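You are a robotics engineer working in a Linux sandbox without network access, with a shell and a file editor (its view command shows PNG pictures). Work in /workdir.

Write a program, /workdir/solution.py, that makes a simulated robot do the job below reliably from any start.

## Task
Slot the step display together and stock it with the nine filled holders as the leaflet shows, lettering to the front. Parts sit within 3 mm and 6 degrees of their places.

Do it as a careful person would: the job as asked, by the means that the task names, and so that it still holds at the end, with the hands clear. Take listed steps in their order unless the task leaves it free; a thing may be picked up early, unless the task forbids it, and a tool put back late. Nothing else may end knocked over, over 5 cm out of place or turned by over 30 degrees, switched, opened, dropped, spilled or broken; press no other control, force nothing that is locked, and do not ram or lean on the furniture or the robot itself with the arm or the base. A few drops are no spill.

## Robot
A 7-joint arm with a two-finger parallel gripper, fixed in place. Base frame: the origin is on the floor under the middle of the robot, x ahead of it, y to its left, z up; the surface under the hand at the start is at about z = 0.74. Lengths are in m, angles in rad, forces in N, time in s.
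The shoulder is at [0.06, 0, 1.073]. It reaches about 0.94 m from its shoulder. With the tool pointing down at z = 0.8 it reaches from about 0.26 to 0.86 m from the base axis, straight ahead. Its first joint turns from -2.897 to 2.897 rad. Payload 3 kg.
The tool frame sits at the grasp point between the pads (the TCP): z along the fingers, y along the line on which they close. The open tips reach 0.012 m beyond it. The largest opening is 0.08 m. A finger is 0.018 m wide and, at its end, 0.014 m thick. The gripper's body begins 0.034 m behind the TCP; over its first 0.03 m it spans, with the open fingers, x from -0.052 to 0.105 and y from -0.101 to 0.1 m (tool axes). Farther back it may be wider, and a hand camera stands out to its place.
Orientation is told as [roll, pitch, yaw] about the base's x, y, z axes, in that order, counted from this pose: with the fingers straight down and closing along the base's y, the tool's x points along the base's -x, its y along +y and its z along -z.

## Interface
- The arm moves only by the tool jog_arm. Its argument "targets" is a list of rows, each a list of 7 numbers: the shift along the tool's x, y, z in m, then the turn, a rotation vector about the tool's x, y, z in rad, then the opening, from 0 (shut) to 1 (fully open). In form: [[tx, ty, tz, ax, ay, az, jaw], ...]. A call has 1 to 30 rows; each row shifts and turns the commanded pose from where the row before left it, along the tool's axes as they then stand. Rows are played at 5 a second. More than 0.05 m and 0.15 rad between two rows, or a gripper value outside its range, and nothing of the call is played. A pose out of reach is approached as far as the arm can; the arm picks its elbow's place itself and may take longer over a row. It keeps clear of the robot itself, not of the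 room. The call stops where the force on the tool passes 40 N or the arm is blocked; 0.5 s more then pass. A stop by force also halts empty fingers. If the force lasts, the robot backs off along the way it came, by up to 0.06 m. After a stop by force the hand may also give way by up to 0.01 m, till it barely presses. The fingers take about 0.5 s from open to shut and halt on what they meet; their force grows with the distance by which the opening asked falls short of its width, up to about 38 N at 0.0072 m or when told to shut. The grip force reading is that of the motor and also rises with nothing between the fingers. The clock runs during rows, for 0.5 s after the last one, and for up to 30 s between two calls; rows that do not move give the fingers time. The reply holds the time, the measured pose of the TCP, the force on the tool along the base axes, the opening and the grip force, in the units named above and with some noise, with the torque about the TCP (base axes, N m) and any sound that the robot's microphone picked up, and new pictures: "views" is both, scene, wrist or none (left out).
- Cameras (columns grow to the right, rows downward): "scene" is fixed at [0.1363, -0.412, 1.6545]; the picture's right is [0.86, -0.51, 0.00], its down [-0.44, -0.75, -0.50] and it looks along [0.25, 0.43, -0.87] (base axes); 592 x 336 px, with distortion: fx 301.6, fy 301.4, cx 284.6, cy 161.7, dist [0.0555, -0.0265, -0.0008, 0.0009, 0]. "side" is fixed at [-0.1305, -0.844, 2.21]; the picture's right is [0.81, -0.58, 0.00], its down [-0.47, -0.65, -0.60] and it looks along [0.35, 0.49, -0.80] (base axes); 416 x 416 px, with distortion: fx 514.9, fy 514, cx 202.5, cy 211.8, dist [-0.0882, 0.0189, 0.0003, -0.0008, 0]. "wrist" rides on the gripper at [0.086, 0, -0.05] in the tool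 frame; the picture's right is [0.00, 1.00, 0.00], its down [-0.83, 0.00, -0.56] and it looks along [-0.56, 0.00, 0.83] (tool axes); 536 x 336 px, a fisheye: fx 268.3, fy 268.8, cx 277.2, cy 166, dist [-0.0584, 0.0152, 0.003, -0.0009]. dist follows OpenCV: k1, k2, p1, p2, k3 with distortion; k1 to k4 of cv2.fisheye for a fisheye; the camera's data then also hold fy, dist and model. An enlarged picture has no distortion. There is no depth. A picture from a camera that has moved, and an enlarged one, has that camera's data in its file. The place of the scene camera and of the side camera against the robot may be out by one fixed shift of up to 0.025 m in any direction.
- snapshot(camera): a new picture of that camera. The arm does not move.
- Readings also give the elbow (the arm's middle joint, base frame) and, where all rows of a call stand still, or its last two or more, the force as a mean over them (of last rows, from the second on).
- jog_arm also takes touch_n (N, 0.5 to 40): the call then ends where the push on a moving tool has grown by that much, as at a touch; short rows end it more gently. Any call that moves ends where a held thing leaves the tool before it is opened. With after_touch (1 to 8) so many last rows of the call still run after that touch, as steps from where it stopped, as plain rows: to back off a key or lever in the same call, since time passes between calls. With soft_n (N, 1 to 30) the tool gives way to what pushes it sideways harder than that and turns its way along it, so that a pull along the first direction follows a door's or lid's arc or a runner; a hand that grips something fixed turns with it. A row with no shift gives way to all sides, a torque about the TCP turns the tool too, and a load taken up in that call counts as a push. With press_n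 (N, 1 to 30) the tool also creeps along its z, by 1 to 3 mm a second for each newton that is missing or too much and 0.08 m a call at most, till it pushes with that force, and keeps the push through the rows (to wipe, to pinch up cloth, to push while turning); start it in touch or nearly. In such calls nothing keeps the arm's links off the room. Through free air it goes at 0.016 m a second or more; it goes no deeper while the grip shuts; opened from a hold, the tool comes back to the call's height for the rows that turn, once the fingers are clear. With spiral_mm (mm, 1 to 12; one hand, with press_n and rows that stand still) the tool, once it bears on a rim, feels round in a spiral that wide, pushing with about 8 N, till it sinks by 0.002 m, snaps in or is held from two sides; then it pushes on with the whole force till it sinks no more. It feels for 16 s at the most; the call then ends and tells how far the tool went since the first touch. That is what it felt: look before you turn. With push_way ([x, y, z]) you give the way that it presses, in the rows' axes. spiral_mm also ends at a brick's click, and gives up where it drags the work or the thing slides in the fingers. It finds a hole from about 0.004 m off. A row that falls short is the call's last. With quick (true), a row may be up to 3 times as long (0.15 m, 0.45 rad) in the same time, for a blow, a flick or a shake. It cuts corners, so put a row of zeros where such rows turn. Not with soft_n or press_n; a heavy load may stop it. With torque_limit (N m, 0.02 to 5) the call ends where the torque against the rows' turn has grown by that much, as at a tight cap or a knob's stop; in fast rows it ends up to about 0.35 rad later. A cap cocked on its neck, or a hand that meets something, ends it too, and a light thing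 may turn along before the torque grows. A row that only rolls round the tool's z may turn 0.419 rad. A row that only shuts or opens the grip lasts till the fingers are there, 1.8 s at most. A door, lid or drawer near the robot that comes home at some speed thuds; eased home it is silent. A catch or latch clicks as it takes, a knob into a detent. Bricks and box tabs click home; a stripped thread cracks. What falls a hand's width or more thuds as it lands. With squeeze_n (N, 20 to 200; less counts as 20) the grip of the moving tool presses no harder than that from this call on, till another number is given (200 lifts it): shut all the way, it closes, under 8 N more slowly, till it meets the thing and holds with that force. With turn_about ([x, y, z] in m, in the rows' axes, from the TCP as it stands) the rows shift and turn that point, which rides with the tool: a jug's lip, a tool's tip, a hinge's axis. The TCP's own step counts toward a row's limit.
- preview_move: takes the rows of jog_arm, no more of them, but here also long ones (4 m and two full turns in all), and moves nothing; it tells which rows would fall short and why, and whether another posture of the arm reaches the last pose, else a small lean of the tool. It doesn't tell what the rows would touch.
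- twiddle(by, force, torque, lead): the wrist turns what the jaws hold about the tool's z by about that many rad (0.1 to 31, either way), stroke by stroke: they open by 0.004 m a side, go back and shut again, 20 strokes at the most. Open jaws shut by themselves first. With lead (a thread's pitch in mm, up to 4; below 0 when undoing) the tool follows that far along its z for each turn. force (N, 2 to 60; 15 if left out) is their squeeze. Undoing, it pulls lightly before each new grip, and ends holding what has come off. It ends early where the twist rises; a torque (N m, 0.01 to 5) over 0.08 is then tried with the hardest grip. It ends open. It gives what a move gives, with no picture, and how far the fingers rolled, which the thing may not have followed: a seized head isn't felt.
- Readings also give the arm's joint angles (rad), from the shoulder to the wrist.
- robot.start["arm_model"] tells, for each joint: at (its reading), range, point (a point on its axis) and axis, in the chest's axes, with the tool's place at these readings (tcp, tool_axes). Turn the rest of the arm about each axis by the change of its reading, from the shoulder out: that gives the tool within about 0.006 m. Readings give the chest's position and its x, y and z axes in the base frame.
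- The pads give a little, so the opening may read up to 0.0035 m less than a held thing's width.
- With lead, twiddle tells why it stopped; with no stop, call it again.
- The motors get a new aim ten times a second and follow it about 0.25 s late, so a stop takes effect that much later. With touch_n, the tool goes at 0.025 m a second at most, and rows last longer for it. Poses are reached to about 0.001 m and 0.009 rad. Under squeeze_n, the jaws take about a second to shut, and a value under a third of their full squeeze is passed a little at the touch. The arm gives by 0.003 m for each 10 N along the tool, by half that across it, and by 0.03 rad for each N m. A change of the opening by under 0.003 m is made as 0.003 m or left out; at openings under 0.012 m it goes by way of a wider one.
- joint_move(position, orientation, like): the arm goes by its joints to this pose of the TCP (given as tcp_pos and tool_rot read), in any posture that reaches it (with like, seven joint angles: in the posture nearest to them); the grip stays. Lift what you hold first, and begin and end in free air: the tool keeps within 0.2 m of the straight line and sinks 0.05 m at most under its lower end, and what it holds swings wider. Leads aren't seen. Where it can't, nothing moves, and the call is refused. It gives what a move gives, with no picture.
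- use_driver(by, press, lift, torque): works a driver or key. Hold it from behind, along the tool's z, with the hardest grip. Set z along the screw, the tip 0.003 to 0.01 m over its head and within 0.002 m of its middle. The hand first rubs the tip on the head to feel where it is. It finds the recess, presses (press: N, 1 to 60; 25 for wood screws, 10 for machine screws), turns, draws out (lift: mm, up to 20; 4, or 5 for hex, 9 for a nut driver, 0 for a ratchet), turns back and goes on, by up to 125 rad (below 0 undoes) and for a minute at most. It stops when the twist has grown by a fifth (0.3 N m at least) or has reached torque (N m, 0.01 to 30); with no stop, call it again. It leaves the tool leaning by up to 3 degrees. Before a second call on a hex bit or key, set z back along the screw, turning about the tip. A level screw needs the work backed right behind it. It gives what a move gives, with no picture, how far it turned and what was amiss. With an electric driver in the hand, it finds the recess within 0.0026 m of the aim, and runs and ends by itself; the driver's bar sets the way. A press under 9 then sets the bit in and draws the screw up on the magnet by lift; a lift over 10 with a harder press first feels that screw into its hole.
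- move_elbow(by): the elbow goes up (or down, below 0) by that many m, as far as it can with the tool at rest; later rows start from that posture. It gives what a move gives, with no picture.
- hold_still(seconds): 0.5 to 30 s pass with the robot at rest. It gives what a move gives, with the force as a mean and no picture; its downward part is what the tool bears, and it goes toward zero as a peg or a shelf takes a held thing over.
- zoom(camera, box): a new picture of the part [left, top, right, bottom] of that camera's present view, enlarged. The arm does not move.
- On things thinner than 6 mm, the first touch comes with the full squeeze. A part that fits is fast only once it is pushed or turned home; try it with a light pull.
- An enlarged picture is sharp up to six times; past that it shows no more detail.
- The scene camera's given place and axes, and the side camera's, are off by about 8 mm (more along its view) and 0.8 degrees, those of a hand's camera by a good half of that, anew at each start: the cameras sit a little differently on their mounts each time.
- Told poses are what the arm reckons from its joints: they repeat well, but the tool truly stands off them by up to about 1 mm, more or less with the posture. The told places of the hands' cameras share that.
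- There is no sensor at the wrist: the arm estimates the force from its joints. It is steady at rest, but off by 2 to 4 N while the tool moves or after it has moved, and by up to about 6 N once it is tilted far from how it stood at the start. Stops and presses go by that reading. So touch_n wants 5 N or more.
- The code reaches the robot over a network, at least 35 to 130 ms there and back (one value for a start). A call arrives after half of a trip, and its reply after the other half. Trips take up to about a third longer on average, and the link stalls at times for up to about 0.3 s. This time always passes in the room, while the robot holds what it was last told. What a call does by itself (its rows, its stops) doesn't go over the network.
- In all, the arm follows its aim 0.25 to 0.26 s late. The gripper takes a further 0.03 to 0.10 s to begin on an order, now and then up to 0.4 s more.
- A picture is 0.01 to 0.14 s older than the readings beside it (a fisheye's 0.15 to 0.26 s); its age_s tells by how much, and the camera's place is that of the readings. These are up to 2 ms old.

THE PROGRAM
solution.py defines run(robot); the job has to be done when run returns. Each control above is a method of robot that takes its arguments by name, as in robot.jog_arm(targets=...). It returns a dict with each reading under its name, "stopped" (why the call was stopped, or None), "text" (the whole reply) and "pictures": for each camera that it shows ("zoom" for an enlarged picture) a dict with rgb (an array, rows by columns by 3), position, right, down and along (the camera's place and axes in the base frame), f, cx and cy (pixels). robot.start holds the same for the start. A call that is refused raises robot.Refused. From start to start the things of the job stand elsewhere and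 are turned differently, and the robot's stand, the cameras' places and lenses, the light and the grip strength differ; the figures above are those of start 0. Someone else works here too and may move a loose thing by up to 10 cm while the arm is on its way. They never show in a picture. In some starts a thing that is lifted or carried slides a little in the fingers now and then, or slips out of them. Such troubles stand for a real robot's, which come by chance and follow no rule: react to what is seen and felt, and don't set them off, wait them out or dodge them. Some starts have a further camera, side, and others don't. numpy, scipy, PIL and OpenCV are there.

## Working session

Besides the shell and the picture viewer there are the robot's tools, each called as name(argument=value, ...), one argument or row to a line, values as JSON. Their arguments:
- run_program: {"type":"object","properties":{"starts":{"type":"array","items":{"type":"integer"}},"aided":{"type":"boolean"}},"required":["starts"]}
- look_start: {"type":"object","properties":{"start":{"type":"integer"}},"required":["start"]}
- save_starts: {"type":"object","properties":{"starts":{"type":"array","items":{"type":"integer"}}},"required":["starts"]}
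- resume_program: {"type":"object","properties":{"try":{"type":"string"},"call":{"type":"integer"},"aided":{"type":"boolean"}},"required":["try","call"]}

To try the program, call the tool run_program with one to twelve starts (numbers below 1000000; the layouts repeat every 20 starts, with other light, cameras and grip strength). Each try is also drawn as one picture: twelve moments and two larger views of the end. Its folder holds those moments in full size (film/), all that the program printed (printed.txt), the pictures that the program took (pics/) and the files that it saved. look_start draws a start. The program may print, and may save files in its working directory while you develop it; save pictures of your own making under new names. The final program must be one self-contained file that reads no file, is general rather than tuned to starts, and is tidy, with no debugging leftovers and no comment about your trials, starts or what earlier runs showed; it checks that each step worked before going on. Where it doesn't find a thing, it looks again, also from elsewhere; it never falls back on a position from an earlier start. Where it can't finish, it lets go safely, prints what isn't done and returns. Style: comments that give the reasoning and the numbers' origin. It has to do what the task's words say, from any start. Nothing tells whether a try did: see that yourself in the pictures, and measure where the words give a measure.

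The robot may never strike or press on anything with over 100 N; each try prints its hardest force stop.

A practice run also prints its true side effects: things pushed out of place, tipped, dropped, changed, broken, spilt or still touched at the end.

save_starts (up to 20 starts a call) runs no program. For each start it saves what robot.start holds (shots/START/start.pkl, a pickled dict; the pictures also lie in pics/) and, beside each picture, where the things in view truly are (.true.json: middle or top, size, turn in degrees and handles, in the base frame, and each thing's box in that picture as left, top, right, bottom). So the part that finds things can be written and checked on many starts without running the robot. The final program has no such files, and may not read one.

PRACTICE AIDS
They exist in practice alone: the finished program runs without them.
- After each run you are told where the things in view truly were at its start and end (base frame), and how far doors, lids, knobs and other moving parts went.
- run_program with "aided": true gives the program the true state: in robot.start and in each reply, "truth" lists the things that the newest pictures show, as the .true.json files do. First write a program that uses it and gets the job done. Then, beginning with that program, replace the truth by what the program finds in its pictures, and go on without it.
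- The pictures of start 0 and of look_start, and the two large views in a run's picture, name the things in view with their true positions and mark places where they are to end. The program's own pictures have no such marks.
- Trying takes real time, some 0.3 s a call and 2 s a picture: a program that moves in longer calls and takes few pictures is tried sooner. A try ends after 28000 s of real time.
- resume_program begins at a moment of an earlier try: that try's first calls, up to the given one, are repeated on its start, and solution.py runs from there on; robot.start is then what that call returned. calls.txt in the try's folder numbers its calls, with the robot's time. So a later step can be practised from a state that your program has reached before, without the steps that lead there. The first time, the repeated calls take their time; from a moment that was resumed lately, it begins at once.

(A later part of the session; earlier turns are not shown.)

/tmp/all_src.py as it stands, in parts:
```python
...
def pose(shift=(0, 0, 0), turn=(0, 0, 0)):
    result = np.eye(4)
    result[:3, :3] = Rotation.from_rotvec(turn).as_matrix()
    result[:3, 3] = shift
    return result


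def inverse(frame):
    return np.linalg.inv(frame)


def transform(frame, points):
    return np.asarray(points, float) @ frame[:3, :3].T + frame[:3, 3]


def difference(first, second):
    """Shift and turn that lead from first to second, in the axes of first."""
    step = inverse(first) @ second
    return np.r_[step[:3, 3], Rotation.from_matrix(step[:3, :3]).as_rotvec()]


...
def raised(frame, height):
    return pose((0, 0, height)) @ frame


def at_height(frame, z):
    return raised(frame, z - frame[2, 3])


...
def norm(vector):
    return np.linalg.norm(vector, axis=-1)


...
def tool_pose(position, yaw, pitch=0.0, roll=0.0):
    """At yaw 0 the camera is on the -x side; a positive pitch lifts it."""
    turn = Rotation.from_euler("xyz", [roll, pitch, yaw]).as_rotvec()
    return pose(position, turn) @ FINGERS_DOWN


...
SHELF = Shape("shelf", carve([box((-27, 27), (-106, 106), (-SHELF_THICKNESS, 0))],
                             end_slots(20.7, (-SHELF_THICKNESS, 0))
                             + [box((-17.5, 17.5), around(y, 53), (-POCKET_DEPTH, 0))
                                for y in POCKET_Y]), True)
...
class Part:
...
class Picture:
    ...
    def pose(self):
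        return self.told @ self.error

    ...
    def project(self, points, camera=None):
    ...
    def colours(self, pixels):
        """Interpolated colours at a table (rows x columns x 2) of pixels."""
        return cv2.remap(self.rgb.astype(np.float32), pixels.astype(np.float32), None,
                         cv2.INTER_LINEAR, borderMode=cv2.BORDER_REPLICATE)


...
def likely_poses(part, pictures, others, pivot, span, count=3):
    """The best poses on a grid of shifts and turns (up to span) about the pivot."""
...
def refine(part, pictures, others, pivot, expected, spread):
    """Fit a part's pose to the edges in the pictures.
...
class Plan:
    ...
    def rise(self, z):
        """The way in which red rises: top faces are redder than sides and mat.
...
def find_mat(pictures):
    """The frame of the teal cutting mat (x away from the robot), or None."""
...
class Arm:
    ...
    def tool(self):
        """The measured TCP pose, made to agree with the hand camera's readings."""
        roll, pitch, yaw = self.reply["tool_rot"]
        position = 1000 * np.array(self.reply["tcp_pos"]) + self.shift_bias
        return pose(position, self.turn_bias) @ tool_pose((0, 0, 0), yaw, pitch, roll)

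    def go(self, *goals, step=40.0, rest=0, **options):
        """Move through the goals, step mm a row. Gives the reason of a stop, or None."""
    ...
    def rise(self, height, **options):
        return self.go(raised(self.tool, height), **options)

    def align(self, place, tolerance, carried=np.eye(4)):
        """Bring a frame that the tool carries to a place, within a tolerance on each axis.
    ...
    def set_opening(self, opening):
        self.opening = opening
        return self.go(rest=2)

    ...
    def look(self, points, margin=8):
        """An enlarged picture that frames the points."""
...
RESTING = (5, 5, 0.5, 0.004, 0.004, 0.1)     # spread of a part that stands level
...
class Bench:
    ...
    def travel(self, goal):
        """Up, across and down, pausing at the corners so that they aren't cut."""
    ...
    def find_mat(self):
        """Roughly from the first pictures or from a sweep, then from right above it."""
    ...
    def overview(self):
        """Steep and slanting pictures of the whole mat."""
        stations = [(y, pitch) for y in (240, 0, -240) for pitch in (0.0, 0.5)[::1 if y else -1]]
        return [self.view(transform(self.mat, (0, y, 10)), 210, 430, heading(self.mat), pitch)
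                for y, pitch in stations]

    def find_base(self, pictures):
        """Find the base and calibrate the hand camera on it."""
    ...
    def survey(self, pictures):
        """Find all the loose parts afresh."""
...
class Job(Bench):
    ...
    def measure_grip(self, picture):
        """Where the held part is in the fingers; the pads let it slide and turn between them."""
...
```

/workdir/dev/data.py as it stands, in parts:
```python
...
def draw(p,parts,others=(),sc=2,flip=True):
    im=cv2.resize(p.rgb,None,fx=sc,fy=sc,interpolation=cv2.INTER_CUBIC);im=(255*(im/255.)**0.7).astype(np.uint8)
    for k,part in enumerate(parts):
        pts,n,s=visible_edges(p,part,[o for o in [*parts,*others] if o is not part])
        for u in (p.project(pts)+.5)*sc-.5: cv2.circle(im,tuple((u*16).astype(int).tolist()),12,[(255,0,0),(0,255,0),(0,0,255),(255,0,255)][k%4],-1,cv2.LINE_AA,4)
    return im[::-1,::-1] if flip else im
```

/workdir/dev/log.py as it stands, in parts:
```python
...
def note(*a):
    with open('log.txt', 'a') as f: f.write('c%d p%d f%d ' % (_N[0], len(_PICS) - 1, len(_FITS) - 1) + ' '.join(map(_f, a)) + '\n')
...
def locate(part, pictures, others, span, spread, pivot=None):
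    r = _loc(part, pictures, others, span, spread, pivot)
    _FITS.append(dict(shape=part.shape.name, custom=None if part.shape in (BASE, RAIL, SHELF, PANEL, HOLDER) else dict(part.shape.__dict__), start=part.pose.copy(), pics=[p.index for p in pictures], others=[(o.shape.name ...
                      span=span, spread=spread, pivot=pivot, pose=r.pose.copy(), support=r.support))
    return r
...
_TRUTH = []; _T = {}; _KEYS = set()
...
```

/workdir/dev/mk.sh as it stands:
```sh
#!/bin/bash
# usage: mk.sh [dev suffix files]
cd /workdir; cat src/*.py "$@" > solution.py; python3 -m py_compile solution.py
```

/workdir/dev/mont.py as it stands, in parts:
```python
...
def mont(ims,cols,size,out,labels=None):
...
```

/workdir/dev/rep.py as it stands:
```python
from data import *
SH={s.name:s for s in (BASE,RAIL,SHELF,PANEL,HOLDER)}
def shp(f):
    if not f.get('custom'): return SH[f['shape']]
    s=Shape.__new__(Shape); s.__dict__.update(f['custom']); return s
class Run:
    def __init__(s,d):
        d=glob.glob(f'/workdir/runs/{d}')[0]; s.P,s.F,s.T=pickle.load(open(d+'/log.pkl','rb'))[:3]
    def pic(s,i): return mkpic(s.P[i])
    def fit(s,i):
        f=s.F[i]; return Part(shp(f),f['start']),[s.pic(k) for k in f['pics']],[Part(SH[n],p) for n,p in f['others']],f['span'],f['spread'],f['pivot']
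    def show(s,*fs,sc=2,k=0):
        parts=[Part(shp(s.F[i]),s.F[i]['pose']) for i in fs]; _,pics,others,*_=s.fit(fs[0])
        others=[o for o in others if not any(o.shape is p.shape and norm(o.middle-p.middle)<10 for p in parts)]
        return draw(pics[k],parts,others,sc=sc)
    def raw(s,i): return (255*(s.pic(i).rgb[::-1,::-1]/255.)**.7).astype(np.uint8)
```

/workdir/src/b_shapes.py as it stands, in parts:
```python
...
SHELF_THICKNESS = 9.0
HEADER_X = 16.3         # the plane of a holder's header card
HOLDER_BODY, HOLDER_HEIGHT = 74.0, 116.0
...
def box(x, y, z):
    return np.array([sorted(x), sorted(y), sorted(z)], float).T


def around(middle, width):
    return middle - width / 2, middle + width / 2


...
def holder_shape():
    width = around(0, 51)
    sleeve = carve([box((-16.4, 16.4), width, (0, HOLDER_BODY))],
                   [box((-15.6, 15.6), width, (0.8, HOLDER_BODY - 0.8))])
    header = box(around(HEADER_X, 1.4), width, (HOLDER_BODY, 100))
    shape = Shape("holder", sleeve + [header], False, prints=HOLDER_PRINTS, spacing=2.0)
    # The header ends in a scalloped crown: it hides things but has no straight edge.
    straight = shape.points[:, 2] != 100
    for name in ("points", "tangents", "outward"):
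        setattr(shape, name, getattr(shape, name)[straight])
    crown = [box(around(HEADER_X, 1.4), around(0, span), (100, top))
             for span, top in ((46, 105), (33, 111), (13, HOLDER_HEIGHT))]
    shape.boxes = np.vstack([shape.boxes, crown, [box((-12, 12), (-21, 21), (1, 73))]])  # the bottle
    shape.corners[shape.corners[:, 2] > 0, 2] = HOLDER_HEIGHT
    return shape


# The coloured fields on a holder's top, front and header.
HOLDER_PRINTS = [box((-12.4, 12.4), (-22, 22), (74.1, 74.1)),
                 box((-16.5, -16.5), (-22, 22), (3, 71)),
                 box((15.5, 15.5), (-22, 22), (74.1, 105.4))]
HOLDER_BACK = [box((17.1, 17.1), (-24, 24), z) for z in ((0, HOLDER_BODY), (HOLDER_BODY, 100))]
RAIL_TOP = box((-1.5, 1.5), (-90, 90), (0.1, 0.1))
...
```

```bash
cd /workdir && cat > dev/exp1.py <<'E'
def _work(self):
    self.find_mat(); pictures = self.overview(); self.find_base(pictures); self.survey(pictures); arm = self.arm
    shelves = [p for p in self.parts if p.shape is SHELF]
    def tilt(): return max([t['tilt'] for t in _TRUTH[-1][1] if 'shelf' in t['name']] or [-1])
    for k in range(16):
        part = shelves[k % 3]; z, f = ((8.3, 200), (6.8, 200), (8.3, 20), (6.8, 20))[k % 4]
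        grasp = tool_pose((0, 0, z), 0); arm.opening = 75
        self.travel(raised(part.pose @ grasp, 22))
        found = locate(part, [arm.look(part.corners)], self.parts, (8, 8, 0, 0, 0, 0.06), RESTING)
        if found.support < .55: note('lost', k); continue
        part.pose = found.pose; home = part.pose.copy()
        arm.align(raised(part.pose @ grasp, 12), (0.8, 0.4, 0.8, 0.01, 0.01, 0.007))
        arm.go(at_height(arm.tool, (part.pose @ grasp)[2, 3]), step=4, squeeze_n=f); f0 = arm.reply['force'][2]
        arm.opening = 0; arm.go(rest=6); z0 = arm.tool[2, 3] - home[2, 3]
        self.held, self.grip = part, inverse(arm.tool) @ part.pose; g0 = self.grip
        arm.rise(20, step=8); T = [tilt()]
        arm.reply = self.robot.hold_still(seconds=4); T.append(tilt())
        for j in range(2):
            self.travel(self.base.pose @ pose((0, 0, 110)) @ grasp); T.append(tilt())
            self.travel(raised(home @ grasp, 25)); T.append(tilt())
        self.measure_grip(arm.look(transform(arm.tool @ self.grip, SHELF.corners), margin=30))
        note('EXP', z, f, 'z', z0, 'F', f0, arm.gap, T, difference(g0, self.grip)[[0, 2, 4]] * [1, 1, 1000])
        arm.go(raised(home @ grasp, 1.5), step=4, touch_n=10); self.held = None; arm.set_opening(75); arm.rise(20); part.pose = home
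Job.work = _work
E
dev/mk.sh dev/log.py dev/exp1.py
```

```text
(no output)
```

run_program(
  starts=[1,7,11],
  aided=true,
)

```text
start 1: the program ran to its end; ended at 277 s after 151 calls; force stops 0; side effects: none; picture: runs/015_start1/film.png
truly, at the start (base frame, m): stepped side panel middle [0.234, 0.794, 0.797], turned -135.0 degrees; stepped side panel middle [0.266, 0.826, 0.797], turned -135.0 degrees; name board middle [0.253, 0.443, 0.759], turned -45.0 degrees; pocket shelf middle [0.069, 0.638, 0.758], turned -45.0 degrees; filled gift holder middle [0.534, 0.353, 0.804], turned -47.0 degrees; filled gift holder middle [0.405, 0.354, 0.804], turned 123.0 degrees; filled gift holder middle [0.663, 0.366, 0.804], turned -33.0 degrees; notched rail middle [0.279, 0.468, 0.759], turned -45.0 degrees; pocket shelf middle [0.126, 0.694, 0.758], turned -45.0 degrees; filled gift holder middle [0.497, 0.235, 0.804], turned -108.0 degrees; filled gift holder middle [0.54, 0.476, 0.804], turned -165.0 degrees; filled gift holder middle [0.474, 0.297, 0.804], turned 35.0 degrees; notched rail middle [0.304, 0.494, 0.759], turned -45.0 degrees; pocket shelf middle [0.182, 0.751, 0.758], turned -45.0 degrees; filled gift holder middle [0.592, 0.295, 0.804], turned -55.0 degrees; filled gift holder middle [0.605, 0.424, 0.804], turned -48.0 degrees
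truly, at the end (base frame, m): stepped side panel middle [0.234, 0.794, 0.797], turned -135.0 degrees; stepped side panel middle [0.266, 0.826, 0.797], turned -135.0 degrees; name board middle [0.253, 0.443, 0.759], turned -45.0 degrees; pocket shelf middle [0.07, 0.638, 0.758], turned -45.0 degrees; filled gift holder middle [0.534, 0.353, 0.804], turned -47.0 degrees; filled gift holder middle [0.405, 0.354, 0.804], turned 123.0 degrees; filled gift holder middle [0.663, 0.366, 0.804], turned -33.0 degrees; notched rail middle [0.279, 0.468, 0.759], turned -45.0 degrees; pocket shelf middle [0.126, 0.693, 0.779], turned -45.0 degrees; filled gift holder middle [0.497, 0.235, 0.804], turned -108.0 degrees; filled gift holder middle [0.54, 0.476, 0.804], turned -165.0 degrees; filled gift holder middle [0.474, 0.297, 0.804], turned 35.0 degrees; notched rail middle [0.304, 0.494, 0.759], turned -45.0 degrees; pocket shelf middle [0.183, 0.75, 0.758], turned -45.0 degrees; filled gift holder middle [0.592, 0.295, 0.804], turned -55.0 degrees; filled gift holder middle [0.605, 0.424, 0.804], turned -48.0 degrees

start 7: the program ran to its end; ended at 641 s after 331 calls; force stops 0; side effects: none; picture: runs/015_start7/film.png
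truly, at the start (base frame, m): stepped side panel middle [0.163, 0.723, 0.797], turned -135.0 degrees; stepped side panel middle [0.195, 0.755, 0.797], turned -135.0 degrees; name board middle [0.182, 0.372, 0.759], turned -45.0 degrees; pocket shelf middle [-0.001, 0.567, 0.758], turned -45.0 degrees; filled gift holder middle [0.477, 0.295, 0.804], turned 38.0 degrees; filled gift holder middle [0.335, 0.27, 0.804], turned -40.0 degrees; filled gift holder middle [0.609, 0.295, 0.804], turned -77.0 degrees; notched rail middle [0.208, 0.397, 0.759], turned -45.0 degrees; pocket shelf middle [0.055, 0.624, 0.758], turned -45.0 degrees; filled gift holder middle [0.435, 0.143, 0.804], turned 157.0 degrees; filled gift holder middle [0.476, 0.411, 0.804], turned -44.0 degrees; filled gift holder middle [0.393, 0.212, 0.804], turned -37.0 degrees; notched rail middle [0.233, 0.423, 0.759], turned -45.0 degrees; pocket shelf middle [0.112, 0.68, 0.758], turned -45.0 degrees; filled gift holder middle [0.521, 0.224, 0.804], turned -55.0 degrees; filled gift holder middle [0.534, 0.353, 0.804], turned -48.0 degrees
truly, at the end (base frame, m): stepped side panel middle [0.163, 0.723, 0.797], turned -135.0 degrees; stepped side panel middle [0.195, 0.755, 0.797], turned -135.0 degrees; name board middle [0.182, 0.372, 0.759], turned -45.0 degrees; pocket shelf middle [-0.004, 0.568, 0.758], turned -46.0 degrees; filled gift holder middle [0.477, 0.295, 0.804], turned 38.0 degrees; filled gift holder middle [0.335, 0.27, 0.804], turned -40.0 degrees; filled gift holder middle [0.609, 0.295, 0.804], turned -77.0 degrees; notched rail middle [0.208, 0.397, 0.759], turned -45.0 degrees; pocket shelf middle [0.056, 0.624, 0.758], turned -45.0 degrees; filled gift holder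 middle [0.435, 0.143, 0.804], turned 157.0 degrees; filled gift holder middle [0.476, 0.411, 0.804], turned -44.0 degrees; filled gift holder middle [0.393, 0.212, 0.804], turned -37.0 degrees; notched rail middle [0.233, 0.423, 0.759], turned -45.0 degrees; pocket shelf middle [0.112, 0.68, 0.758], turned -46.0 degrees; filled gift holder middle [0.521, 0.224, 0.804], turned -55.0 degrees; filled gift holder middle [0.534, 0.353, 0.804], turned -48.0 degrees

start 11: the program ran to its end; ended at 626 s after 331 calls; force stops 0; side effects: none; picture: runs/015_start11/film.png
truly, at the start (base frame, m): stepped side panel middle [0.34, 0.688, 0.797], turned -135.0 degrees; stepped side panel middle [0.372, 0.72, 0.797], turned -135.0 degrees; name board middle [0.359, 0.337, 0.759], turned -45.0 degrees; pocket shelf middle [0.175, 0.532, 0.758], turned -45.0 degrees; filled gift holder middle [0.64, 0.247, 0.804], turned -47.0 degrees; filled gift holder middle [0.511, 0.234, 0.804], turned -40.0 degrees; filled gift holder middle [0.769, 0.26, 0.804], turned -33.0 degrees; notched rail middle [0.385, 0.362, 0.759], turned -45.0 degrees; pocket shelf middle [0.232, 0.588, 0.758], turned -45.0 degrees; filled gift holder middle [0.627, 0.118, 0.804], turned -51.0 degrees; filled gift holder middle [0.653, 0.376, 0.804], turned -44.0 degrees; filled gift holder middle [0.576, 0.182, 0.804], turned 17.0 degrees; notched rail middle [0.41, 0.387, 0.759], turned -45.0 degrees; pocket shelf middle [0.289, 0.645, 0.758], turned -45.0 degrees; filled gift holder middle [0.698, 0.189, 0.804], turned -55.0 degrees; filled gift holder middle [0.718, 0.328, 0.804], turned -27.0 degrees
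truly, at the end (base frame, m): stepped side panel middle [0.34, 0.688, 0.797], turned -135.0 degrees; stepped side panel middle [0.372, 0.72, 0.797], turned -135.0 degrees; name board middle [0.359, 0.337, 0.759], turned -45.0 degrees; pocket shelf middle [0.175, 0.53, 0.758], turned -45.0 degrees; filled gift holder middle [0.64, 0.247, 0.804], turned -47.0 degrees; filled gift holder middle [0.511, 0.234, 0.804], turned -40.0 degrees; filled gift holder middle [0.769, 0.26, 0.804], turned -33.0 degrees; notched rail middle [0.385, 0.362, 0.759], turned -45.0 degrees; pocket shelf middle [0.233, 0.587, 0.758], turned -44.0 degrees; filled gift holder middle [0.627, 0.118, 0.804], turned -51.0 degrees; filled gift holder middle [0.653, 0.376, 0.804], turned -44.0 degrees; filled gift holder middle [0.576, 0.182, 0.804], turned 17.0 degrees; notched rail middle [0.41, 0.388, 0.759], turned -45.0 degrees; pocket shelf middle [0.289, 0.646, 0.758], turned -45.0 degrees; filled gift holder middle [0.698, 0.189, 0.804], turned -55.0 degrees; filled gift holder middle [0.718, 0.328, 0.804], turned -27.0 degrees
```

```bash
cd /workdir; for s in 1 7 11; do echo $s; grep -h "EXP\|lost\|!!\|Error" runs/015_start$s/log.txt | cut -d' ' -f5- | sort -s -k1,2 | cut -c1-150; done
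```

```text
1
10
11
12
13
14
15
4
5
6
6.80 20 z 7.85 F 2.20 0.00 [0 0 0 0 0 0] [0.00 0.00 -0.00]
6.80 200 z 7.30 F 1.40 62.10 [0 0 0 0 0 0] [-0.07 -0.59 2.19]
7
8
8.30 20 z 8.57 F 0.50 62.30 [0 0 1 0 1 0] [0.16 0.15 -1.89]
8.30 200 z 8.45 F -0.80 62.10 [0 0 0 0 0 0] [0.26 0.29 0.11]
9
jog_arm stopped in row 3: the held thing left the tool; the commanded pose is now the measured one
7
6.80 20 z 7.48 F 4.00 62.30 [0 0 0 0 0 0] [0.22 -0.34 4.69]
6.80 20 z 7.22 F 1.40 62.30 [0 0 0 0 0 0] [0.20 -0.63 0.58]
6.80 20 z 7.67 F 5.50 62.30 [0 0 0 0 0 1] [-0.03 -0.34 1.53]
6.80 20 z 7.32 F -0.20 62.30 [0 0 0 0 0 0] [-0.14 -0.55 5.25]
6.80 200 z 7.45 F 6.40 61.90 [0 0 0 0 0 0] [-0.10 -0.45 -2.01]
6.80 200 z 8.20 F 1.80 61.90 [0 0 0 1 0 0] [0.05 0.08 -0.12]
6.80 200 z 7.45 F 2.70 61.90 [0 0 0 0 0 0] [-0.03 -0.40 5.17]
6.80 200 z 7.55 F 3.60 61.90 [0 0 0 0 0 0] [-0.25 -0.21 -0.40]
8.30 20 z 9.07 F 0.90 62.30 [0 0 0 1 0 0] [0.17 -0.07 1.10]
8.30 20 z 8.24 F 1.90 62.30 [0 0 0 0 0 0] [-0.03 -0.28 6.80]
8.30 20 z 8.18 F 1.90 62.30 [0 0 0 0 0 0] [-0.51 -0.12 0.53]
8.30 20 z 8.89 F 0.30 62.30 [0 0 1 0 0 0] [-0.20 0.12 0.17]
8.30 200 z 8.71 F 0.90 61.90 [0 0 0 0 0 0] [0.25 0.05 5.76]
8.30 200 z 8.49 F 0.90 61.90 [0 0 0 0 0 0] [0.13 0.11 -1.38]
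8.30 200 z 8.55 F 1.70 61.90 [0 0 1 0 0 0] [0.54 0.06 -1.13]
8.30 200 z 8.09 F -0.70 61.90 [0 0 0 1 0 0] [-0.01 -0.31 5.32]
11
6.80 20 z 7.65 F 1.70 62.30 [0 0 0 0 0 0] [-0.34 -0.36 1.68]
6.80 20 z 7.87 F 0.90 62.30 [0 0 0 0 0 0] [0.01 0.03 -1.84]
6.80 20 z 7.21 F 2.80 62.30 [0 0 0 1 0 0] [0.13 -0.71 0.20]
6.80 20 z 7.67 F 1.80 62.30 [0 0 0 0 0 0] [-0.21 -0.37 0.43]
6.80 200 z 7.57 F 1.40 62.10 [0 0 0 0 0 0] [0.19 -0.28 -0.95]
6.80 200 z 7.31 F 2.10 62.10 [0 0 1 0 0 0] [0.06 -0.46 1.34]
6.80 200 z 7.50 F 2.10 62.10 [0 0 0 0 0 0] [-0.56 -0.40 0.71]
6.80 200 z 7.25 F 1.40 62.10 [0 0 0 0 0 0] [-0.14 -0.57 -2.54]
8.30 20 z 8.09 F 0.80 62.30 [0 0 1 0 0 0] [-0.06 0.11 1.12]
8.30 20 z 8.30 F 0.90 62.30 [0 0 0 0 1 0] [0.09 -0.12 -0.51]
8.30 20 z 8.14 F 0.70 62.30 [0 0 1 0 1 0] [-0.11 0.26 -3.74]
8.30 20 z 8.34 F 1.10 62.30 [0 0 0 0 0 0] [0.07 -0.34 -0.23]
8.30 200 z 8.61 F 0.40 62.10 [0 0 0 1 0 1] [-0.30 -0.15 -1.36]
8.30 200 z 8.00 F 0.10 62.10 [0 0 0 1 0 0] [-0.32 0.06 -1.44]
8.30 200 z 8.58 F 1.20 62.10 [0 0 0 0 1 0] [-0.12 0.06 -0.04]
8.30 200 z 8.65 F 0.50 62.10 [0 0 0 0 0 0] [0.11 0.17 -2.88]
```

```bash
cd /workdir && grep -v "align\|found\|unsettled" runs/015_start1/log.txt | sed -n 9,18p | cut -c1-170; sed -n '95,116p' runs/015_start1/calls.txt | tr '\n' ';'; cat > /tmp/t3.py <<'E'
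from rep import *
r=Run('015_start1'); last=None
for n,T in r.T:
    if 20<=n<=24:
        o=[(t['centre'],t['tilt']) for t in T if 'shelf' in t['name'] and abs(t['centre'][0]-.126)<.03]
        if o!=last: print(n,o)
        last=o
mont([r.raw(i) for i in (20,21,22,23)],4,450,'/tmp/m.png')
E
dev/py /tmp/t3.py; cat dev/mont.py
```

```text
c92 p19 f62 EXP 8.30 20 z 8.57 F 0.50 62.30 [0 0 1 0 1 0] [0.16 0.15 -1.89]
c103 p20 f63 !! jog_arm stopped in row 3: the held thing left the tool; the commanded pose is now the measured one
c110 p21 f64   grip first 0.38
c110 p21 f73   grip 0.49 [-2.31 0.05 -3.20 -1.46 489.02 0.17] 0.00
c110 p21 f73 EXP 6.80 20 z 7.85 F 2.20 0.00 [0 0 0 0 0 0] [0.00 0.00 -0.00]
c116 p22 f74 lost 4
c119 p23 f75 lost 5
c123 p24 f76 lost 6
c126 p25 f77 lost 7
c130 p26 f78 lost 8
95 183.4 s jog_arm;96 185.4 s jog_arm;97 186.5 s hold_still;98 187.6 s hold_still;99 187.7 s zoom;100 189.2 s jog_arm;101 190.5 s jog_arm;102 192.9 s jog_arm;103 194.5 s jog_arm;104 199.1 s hold_still;105 202.4 s jog_arm;106 205.6 s jog_arm;107 208.9 s jog_arm;108 212.1 s jog_arm;109 213.2 s hold_still;110 213.3 s zoom;111 217.6 s jog_arm;112 223.9 s jog_arm;113 225.2 s jog_arm;114 227.7 s jog_arm;115 228.8 s hold_still;116 228.9 s zoom;20 [([0.127, 0.694, 0.758], 0)]
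21 [([0.127, 0.693, 0.758], 0)]
22 [([0.126, 0.694, 0.759], 0)]
22 [([0.126, 0.693, 0.778], 0)]
22 []
24 [([0.127, 0.693, 0.781], 0)]
24 [([0.127, 0.693, 0.78], 0)]
24 [([0.126, 0.693, 0.78], 0)]
import sys,pickle,cv2,numpy as np
def mont(ims,cols,size,out,labels=None):
    t=[]
    for k,i in enumerate(ims):
        i=cv2.resize(np.ascontiguousarray(i),(size,int(size*i.shape[0]/i.shape[1])),interpolation=cv2.INTER_CUBIC if size>i.shape[1] else cv2.INTER_AREA)
        if labels: cv2.putText(i,str(labels[k]),(4,18),0,0.6,(255,255,0),2)
        t.append(i)
    h=max(i.shape[0] for i in t); t=[np.vstack([i,np.zeros((h-i.shape[0],size,3),np.uint8)]) for i in t]
    while len(t)%cols: t.append(np.zeros_like(t[0]))
    cv2.imwrite(out,np.vstack([np.hstack(t[i:i+cols]) for i in range(0,len(t),cols)])[:,:,::-1])
if __name__=='__main__':
    L=pickle.load(open(sys.argv[1]+'/log.pkl','rb')); idx=eval(sys.argv[2]); idx=list(idx)
    g=lambda i:(255*(i/255.)**0.7).astype(np.uint8)
    mont([g(L[i]['rgb'][::-1,::-1]) for i in idx],int(sys.argv[3]),int(sys.argv[4]),'/workdir/pics/a.png',idx)
```

View /tmp/m.png

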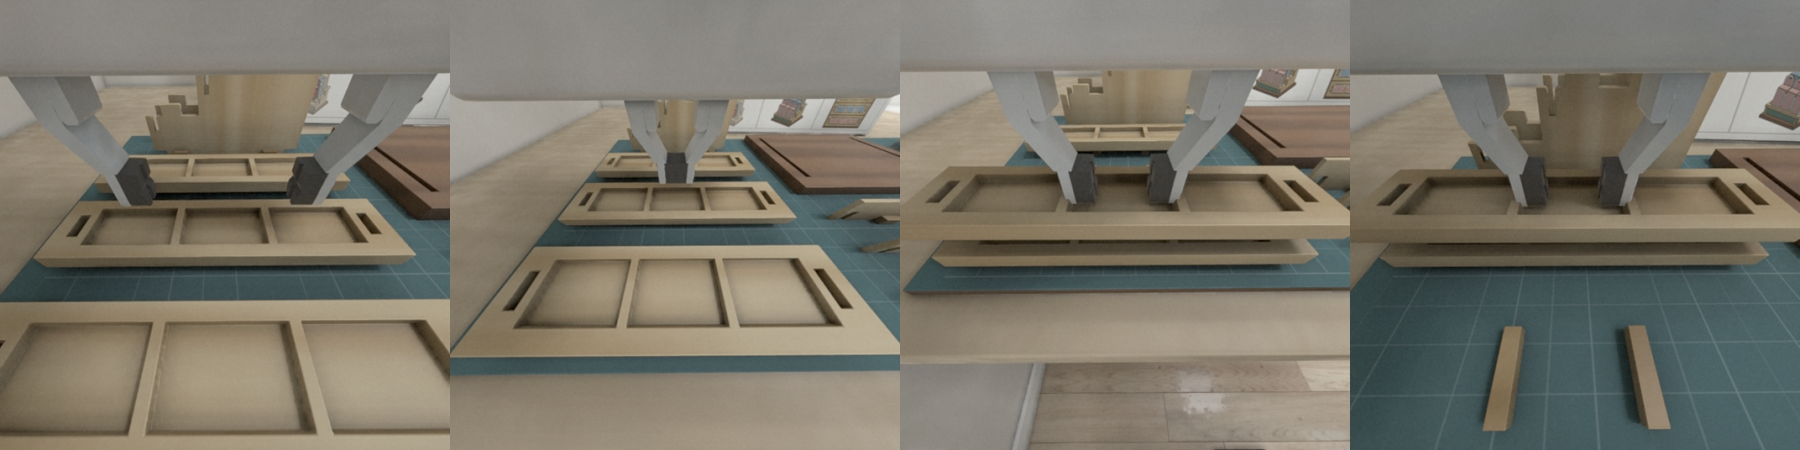

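```bash
cd /workdir && cat > /tmp/t5.py <<'E'
from rep import *
for d,i in (('014_start6',112),('014_start4',110)):
    r=Run(d); part,pics,others,span,spread,pivot=r.fit(i); ims=[]
    for start in [part.pose,*likely_poses(part,pics,others,pivot,span,5)]:
        f=refine(Part(part.shape,start),pics,others,pivot,part.pose,spread)
        print(d,round(f.support,3),difference(pivot,f.pose@inverse(part.pose)@pivot)*U)
    f=refine(Part(part.shape,part.pose),pics,others,pivot,part.pose,spread)
    p=pics[0]; im=draw(p,[f],others,sc=4,flip=False); u=p.project(f.corners)*4; lo=np.maximum(u.min(0)-60,0).astype(int); hi=(u.max(0)+60).astype(int)
    cv2.imwrite(f'/tmp/{d}.png',im[lo[1]:hi[1],lo[0]:hi[0]][::-1,::-1,::-1]); print(p.rgb.shape,p.focal)
mont([cv2.imread(f'/tmp/{d}.png')[...,::-1] for d in ('014_start6','014_start4')],2,500,'/tmp/m.png')
E
dev/py /tmp/t5.py
```

```text
014_start6 0.71 [  3.09  -0.35  -3.8   -1.34 -12.     5.11]
014_start6 0.71 [  3.09  -0.35  -3.8   -1.37 -12.03   5.16]
014_start6 0.644 [ 1.57 -0.28 -3.19  0.59 32.57  3.81]
014_start6 0.644 [ 1.76 -0.34 -3.99 -1.14  1.68  4.96]
014_start6 0.643 [ 1.7  -0.28 -3.34  0.58 32.08  3.65]
014_start6 0.626 [ 0.29 -0.28 -3.15  0.44 45.91  3.76]
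(536, 536, 3) [375.4 375.4]
014_start4 0.683 [ 2.31 -0.61 -2.29  1.45 -8.98  3.71]
014_start4 0.677 [ 2.25 -0.6  -2.22  1.25 -8.75  3.44]
014_start4 0.612 [-1.93 -0.63 -2.57  1.43 34.1   3.07]
014_start4 0.64 [-1.7  -0.66 -2.89  2.61 33.29  5.24]
014_start4 0.472 [ -0.53  -0.76  -2.16  -2.43 -51.6    4.51]
014_start4 0.535 [ -3.73  -0.75  -2.83   2.25 -81.39   6.38]
(536, 536, 3) [398.4 398.4]
```

View /tmp/m.png

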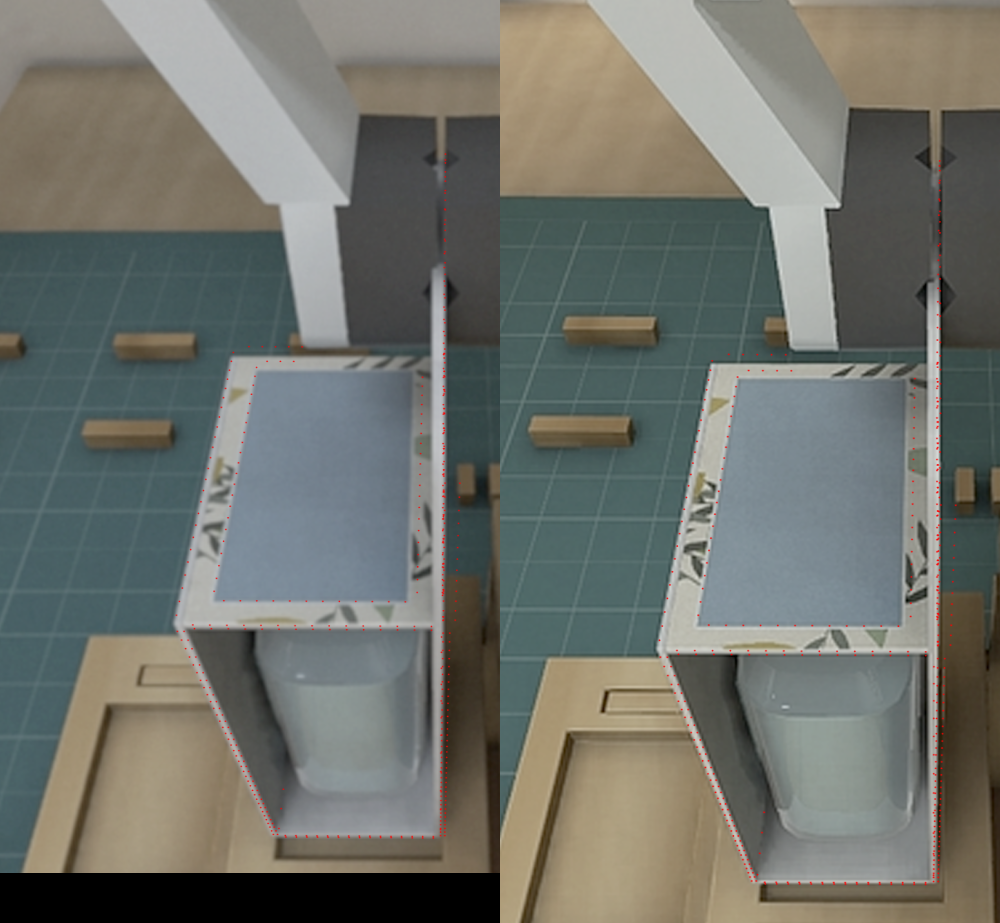

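```bash
cd /workdir && cat > dev/hold.py <<'E'
from rep import *
import re
def grips(runs,name):
    for d in runs:
        r=Run(d); L=open(glob.glob(f'/workdir/runs/{d}')[0]+'/log.txt').read().split('\n')
        for i,l in enumerate(L):
            if '==' in l and name in l:
                seg=[]
                for x in L[i+1:]:
                    if '==' in x: break
                    seg.append(x)
                g=[x for x in seg if ' grip ' in x]; p=[x for x in seg if ' pick ' in x]
                if g: yield d,l.split()[4],r,int(g[0].split()[2][1:]),int(p[0].split()[2][1:])
R14=[f'014_start{s}' for s in (1,3,4,6,8,11)]
E
cat > /tmp/t5.py <<'E'
from hold import *
side=[];top=[];D=[]
for d,c,r,i,ip in grips(R14,'holder'):
    part,pics,others,span,spread,pivot=r.fit(i); p=pics[0]; f=r.F[i]
    e=difference(pivot,f['pose']@inverse(part.pose)@pivot)*U; D.append((d[9:],c[0],*np.round(e[[0,2]],1)))
    if abs(e[2])>.6: continue
    X,Z=np.meshgrid(np.arange(-22,22,.1),np.arange(80,-6,-.1)); side.append(p.colours(p.project(transform(f['pose'],np.stack([X,0*X+25.5*np.sign(transform(inverse(f['pose']),p.pose[:3,3])[1]),Z],-1)))))
    X,Y=np.meshgrid(np.arange(-22,22,.1),np.arange(43,-43,-.1)); top.append(p.colours(p.project(transform(f['pose'],np.stack([X,Y,0*X+74],-1)))))
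for s in sorted({d[0] for d in D}): print(s,' '.join('%s%.1f,%.1f'%d[1:] for d in D if d[0]==s))
a=np.mean(side,0);b=np.mean(top,0)
from scipy.signal import find_peaks
def pk(prof,x0,dx):
    g=norm(gaussian_filter1d(prof**1.5,1,axis=0,order=1)); i,_=find_peaks(g,height=g.max()*.15); return [(round(x0+dx*k,1),int(g[k])) for k in i.tolist()]
print('side x hi',pk(a[100:250].mean(0),-22,.1)); print('side x lo',pk(a[500:700].mean(0),-22,.1)); print('side z',pk(a[:,120:320].mean(1),80,-.1))
print('top x',pk(b[250:600].mean(0),-22,.1)); print('top y',pk(b[:,120:320].mean(1),43,-.1))
cv2.imwrite('/tmp/m.png',np.hstack([a,b])[...,::-1]*1.3)
E
dev/py /tmp/t5.py
```

```text
1 y-0.1,-0.1 y0.8,-0.4 y0.1,-0.1 b0.0,-0.5 b0.1,-0.3 b0.3,-0.4 p0.9,-0.3 p0.2,-0.2 p0.1,-0.2
11 y-0.6,0.6 y0.2,-0.0 y0.6,-0.3 b0.0,-0.3 b0.5,-0.5 b0.2,-0.4 p0.6,-0.4 p0.3,-0.2 p-0.1,-0.2
3 y0.4,-0.2 y0.4,-0.3 y0.2,-0.3
4 y-0.3,0.3 y-0.4,0.5 y0.1,-0.2 b2.3,-2.3
6 y0.2,-0.1 y0.1,0.0 y0.2,-0.5 b3.1,-3.8
8 y0.2,-0.2 y0.7,-0.8 y0.2,-0.2 b0.1,-0.3 b-0.2,0.3 b0.3,-0.3 p0.3,-0.5 p0.9,-0.2 p0.4,-0.2
side x hi [(-16.4, 366), (-15.4, 481), (-7.5, 111), (14.3, 144), (15.5, 605), (16.6, 591)]
side x lo [(-16.5, 206), (-15.6, 330), (-7.6, 71), (15.4, 198), (16.4, 416)]
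side z [(79.0, 116), (78.1, 82), (74.5, 183), (73.4, 356), (0.4, 102)]
top x [(-16.4, 477), (-15.6, 181), (-12.6, 219), (-12.1, 219), (12.2, 138), (12.8, 99), (15.5, 306), (16.2, 108), (17.1, 379)]
top y [(25.6, 159), (22.2, 84), (-21.9, 207), (-22.4, 153), (-25.1, 242), (-25.9, 483)][ WARN:0@3.109] global loadsave.cpp:1063 imwrite_ Unsupported depth image for selected encoder is fallbacked to CV_8U.
```

View /tmp/m.png

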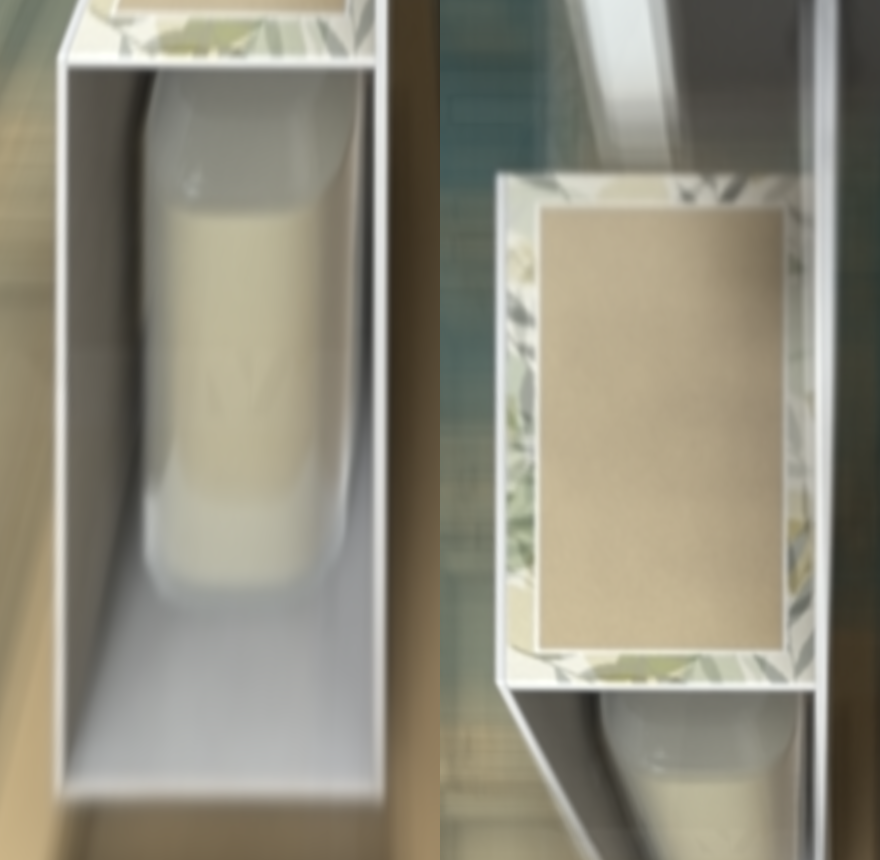

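```bash
cd /workdir && python3 - <<'E'
p='src/b_shapes.py'; s=open(p).read()
s=s.replace("HEADER_X = 16.3 ","HEADER_X = 16.0 ")
s=s.replace("box((-16.4, 16.4), width","box((-16.5, 16.5), width").replace("box((-15.6, 15.6), width, (0.8, HOLDER_BODY - 0.8))","box((-15.5, 15.5), width, (0.8, HOLDER_BODY - 0.8))")
s=s.replace("around(HEADER_X, 1.4)","around(HEADER_X, 1)").replace("box((-12.4, 12.4), (-22, 22)","box((-12.1, 12.1), (-22, 22)")
s=s.replace("box((-16.5, -16.5), (-22, 22)","box((-16.55, -16.55), (-22, 22)").replace("box((15.5, 15.5), (-22, 22)","box((15.45, 15.45), (-22, 22)").replace("box((17.1, 17.1)","box((16.55, 16.55)")
open(p,'w').write(s)
E
cat > /tmp/t5.py <<'E'
from hold import *
for d,c,r,i,ip in grips(R14,'holder'):
    part,pics,others,span,spread,pivot=r.fit(i); p=pics[0]
    if not(d[9:] in('4','6') or d[9:]=='8' and c!='pink'): continue
    ray=part.middle-p.pose[:3,3]; ray/=norm(ray); o=[]
    for t in (-6,-4,-2,0,2,4,6):
        st=pose(t*ray)@part.pose
        f=refine(Part(part.shape,st),pics,others,pivot,st,(.3,.5,.3,.005,.004,.004)); e=difference(pivot,f.pose@inverse(part.pose)@pivot)*U
        o.append('%.2f(%4.1f)'%(f.support,e[2]))
    print(d[9:],c[0],*o)
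E
dev/py /tmp/t5.py
```

```text
4 y 0.75(-4.4) 0.74(-3.4) 0.54(-1.6) 0.91( 0.1) 0.88( 0.9) 0.72( 2.7) 0.73( 4.4)
4 y 0.76(-4.1) 0.75(-3.1) 0.60(-1.5) 0.90( 0.2) 0.88( 1.0) 0.71( 2.9) 0.74( 4.4)
4 y 0.74(-4.1) 0.72(-3.1) 0.80(-0.9) 0.91(-0.1) 0.86( 0.9) 0.71( 3.1) 0.70( 4.3)
4 b 0.77(-4.0) 0.77(-3.0) 0.67(-1.7) 0.88( 0.4) 0.90( 1.1) 0.74( 2.5) 0.74( 4.5)
6 y 0.74(-4.2) 0.71(-3.3) 0.79(-0.7) 0.88(-0.1) 0.82( 1.0) 0.70( 3.1) 0.69( 4.4)
6 y 0.68(-4.0) 0.70(-2.9) 0.78(-0.8) 0.88( 0.1) 0.84( 0.9) 0.64( 2.9) 0.64( 4.5)
6 y 0.74(-4.4) 0.71(-3.5) 0.80(-0.9) 0.87(-0.2) 0.78( 0.9) 0.68( 3.1) 0.64( 4.2)
6 b 0.73(-4.4) 0.70(-3.6) 0.51(-2.2) 0.87(-0.3) 0.76( 0.9) 0.66( 3.0) 0.62( 4.2)
8 y 0.65(-4.3) 0.54(-2.8) 0.82(-0.7) 0.87(-0.1) 0.80( 0.7) 0.66( 2.9) 0.65( 4.3)
8 y 0.68(-4.4) 0.55(-2.9) 0.85(-1.1) 0.87(-0.4) 0.72( 0.9) 0.67( 3.1) 0.62( 4.2)
8 y 0.65(-4.3) 0.54(-2.6) 0.80(-0.7) 0.87(-0.1) 0.81( 0.7) 0.65( 3.0) 0.64( 4.4)
8 b 0.71(-4.3) 0.62(-3.2) 0.81(-0.8) 0.88(-0.1) 0.80( 0.6) 0.67( 3.0) 0.65( 4.3)
8 b 0.66(-4.1) 0.56(-2.8) 0.70(-0.6) 0.86( 0.2) 0.84( 0.8) 0.64( 2.8) 0.65( 4.4)
8 b 0.65(-4.4) 0.56(-3.1) 0.85(-0.8) 0.88(-0.2) 0.77( 0.7) 0.67( 2.9) 0.66( 4.2)
```

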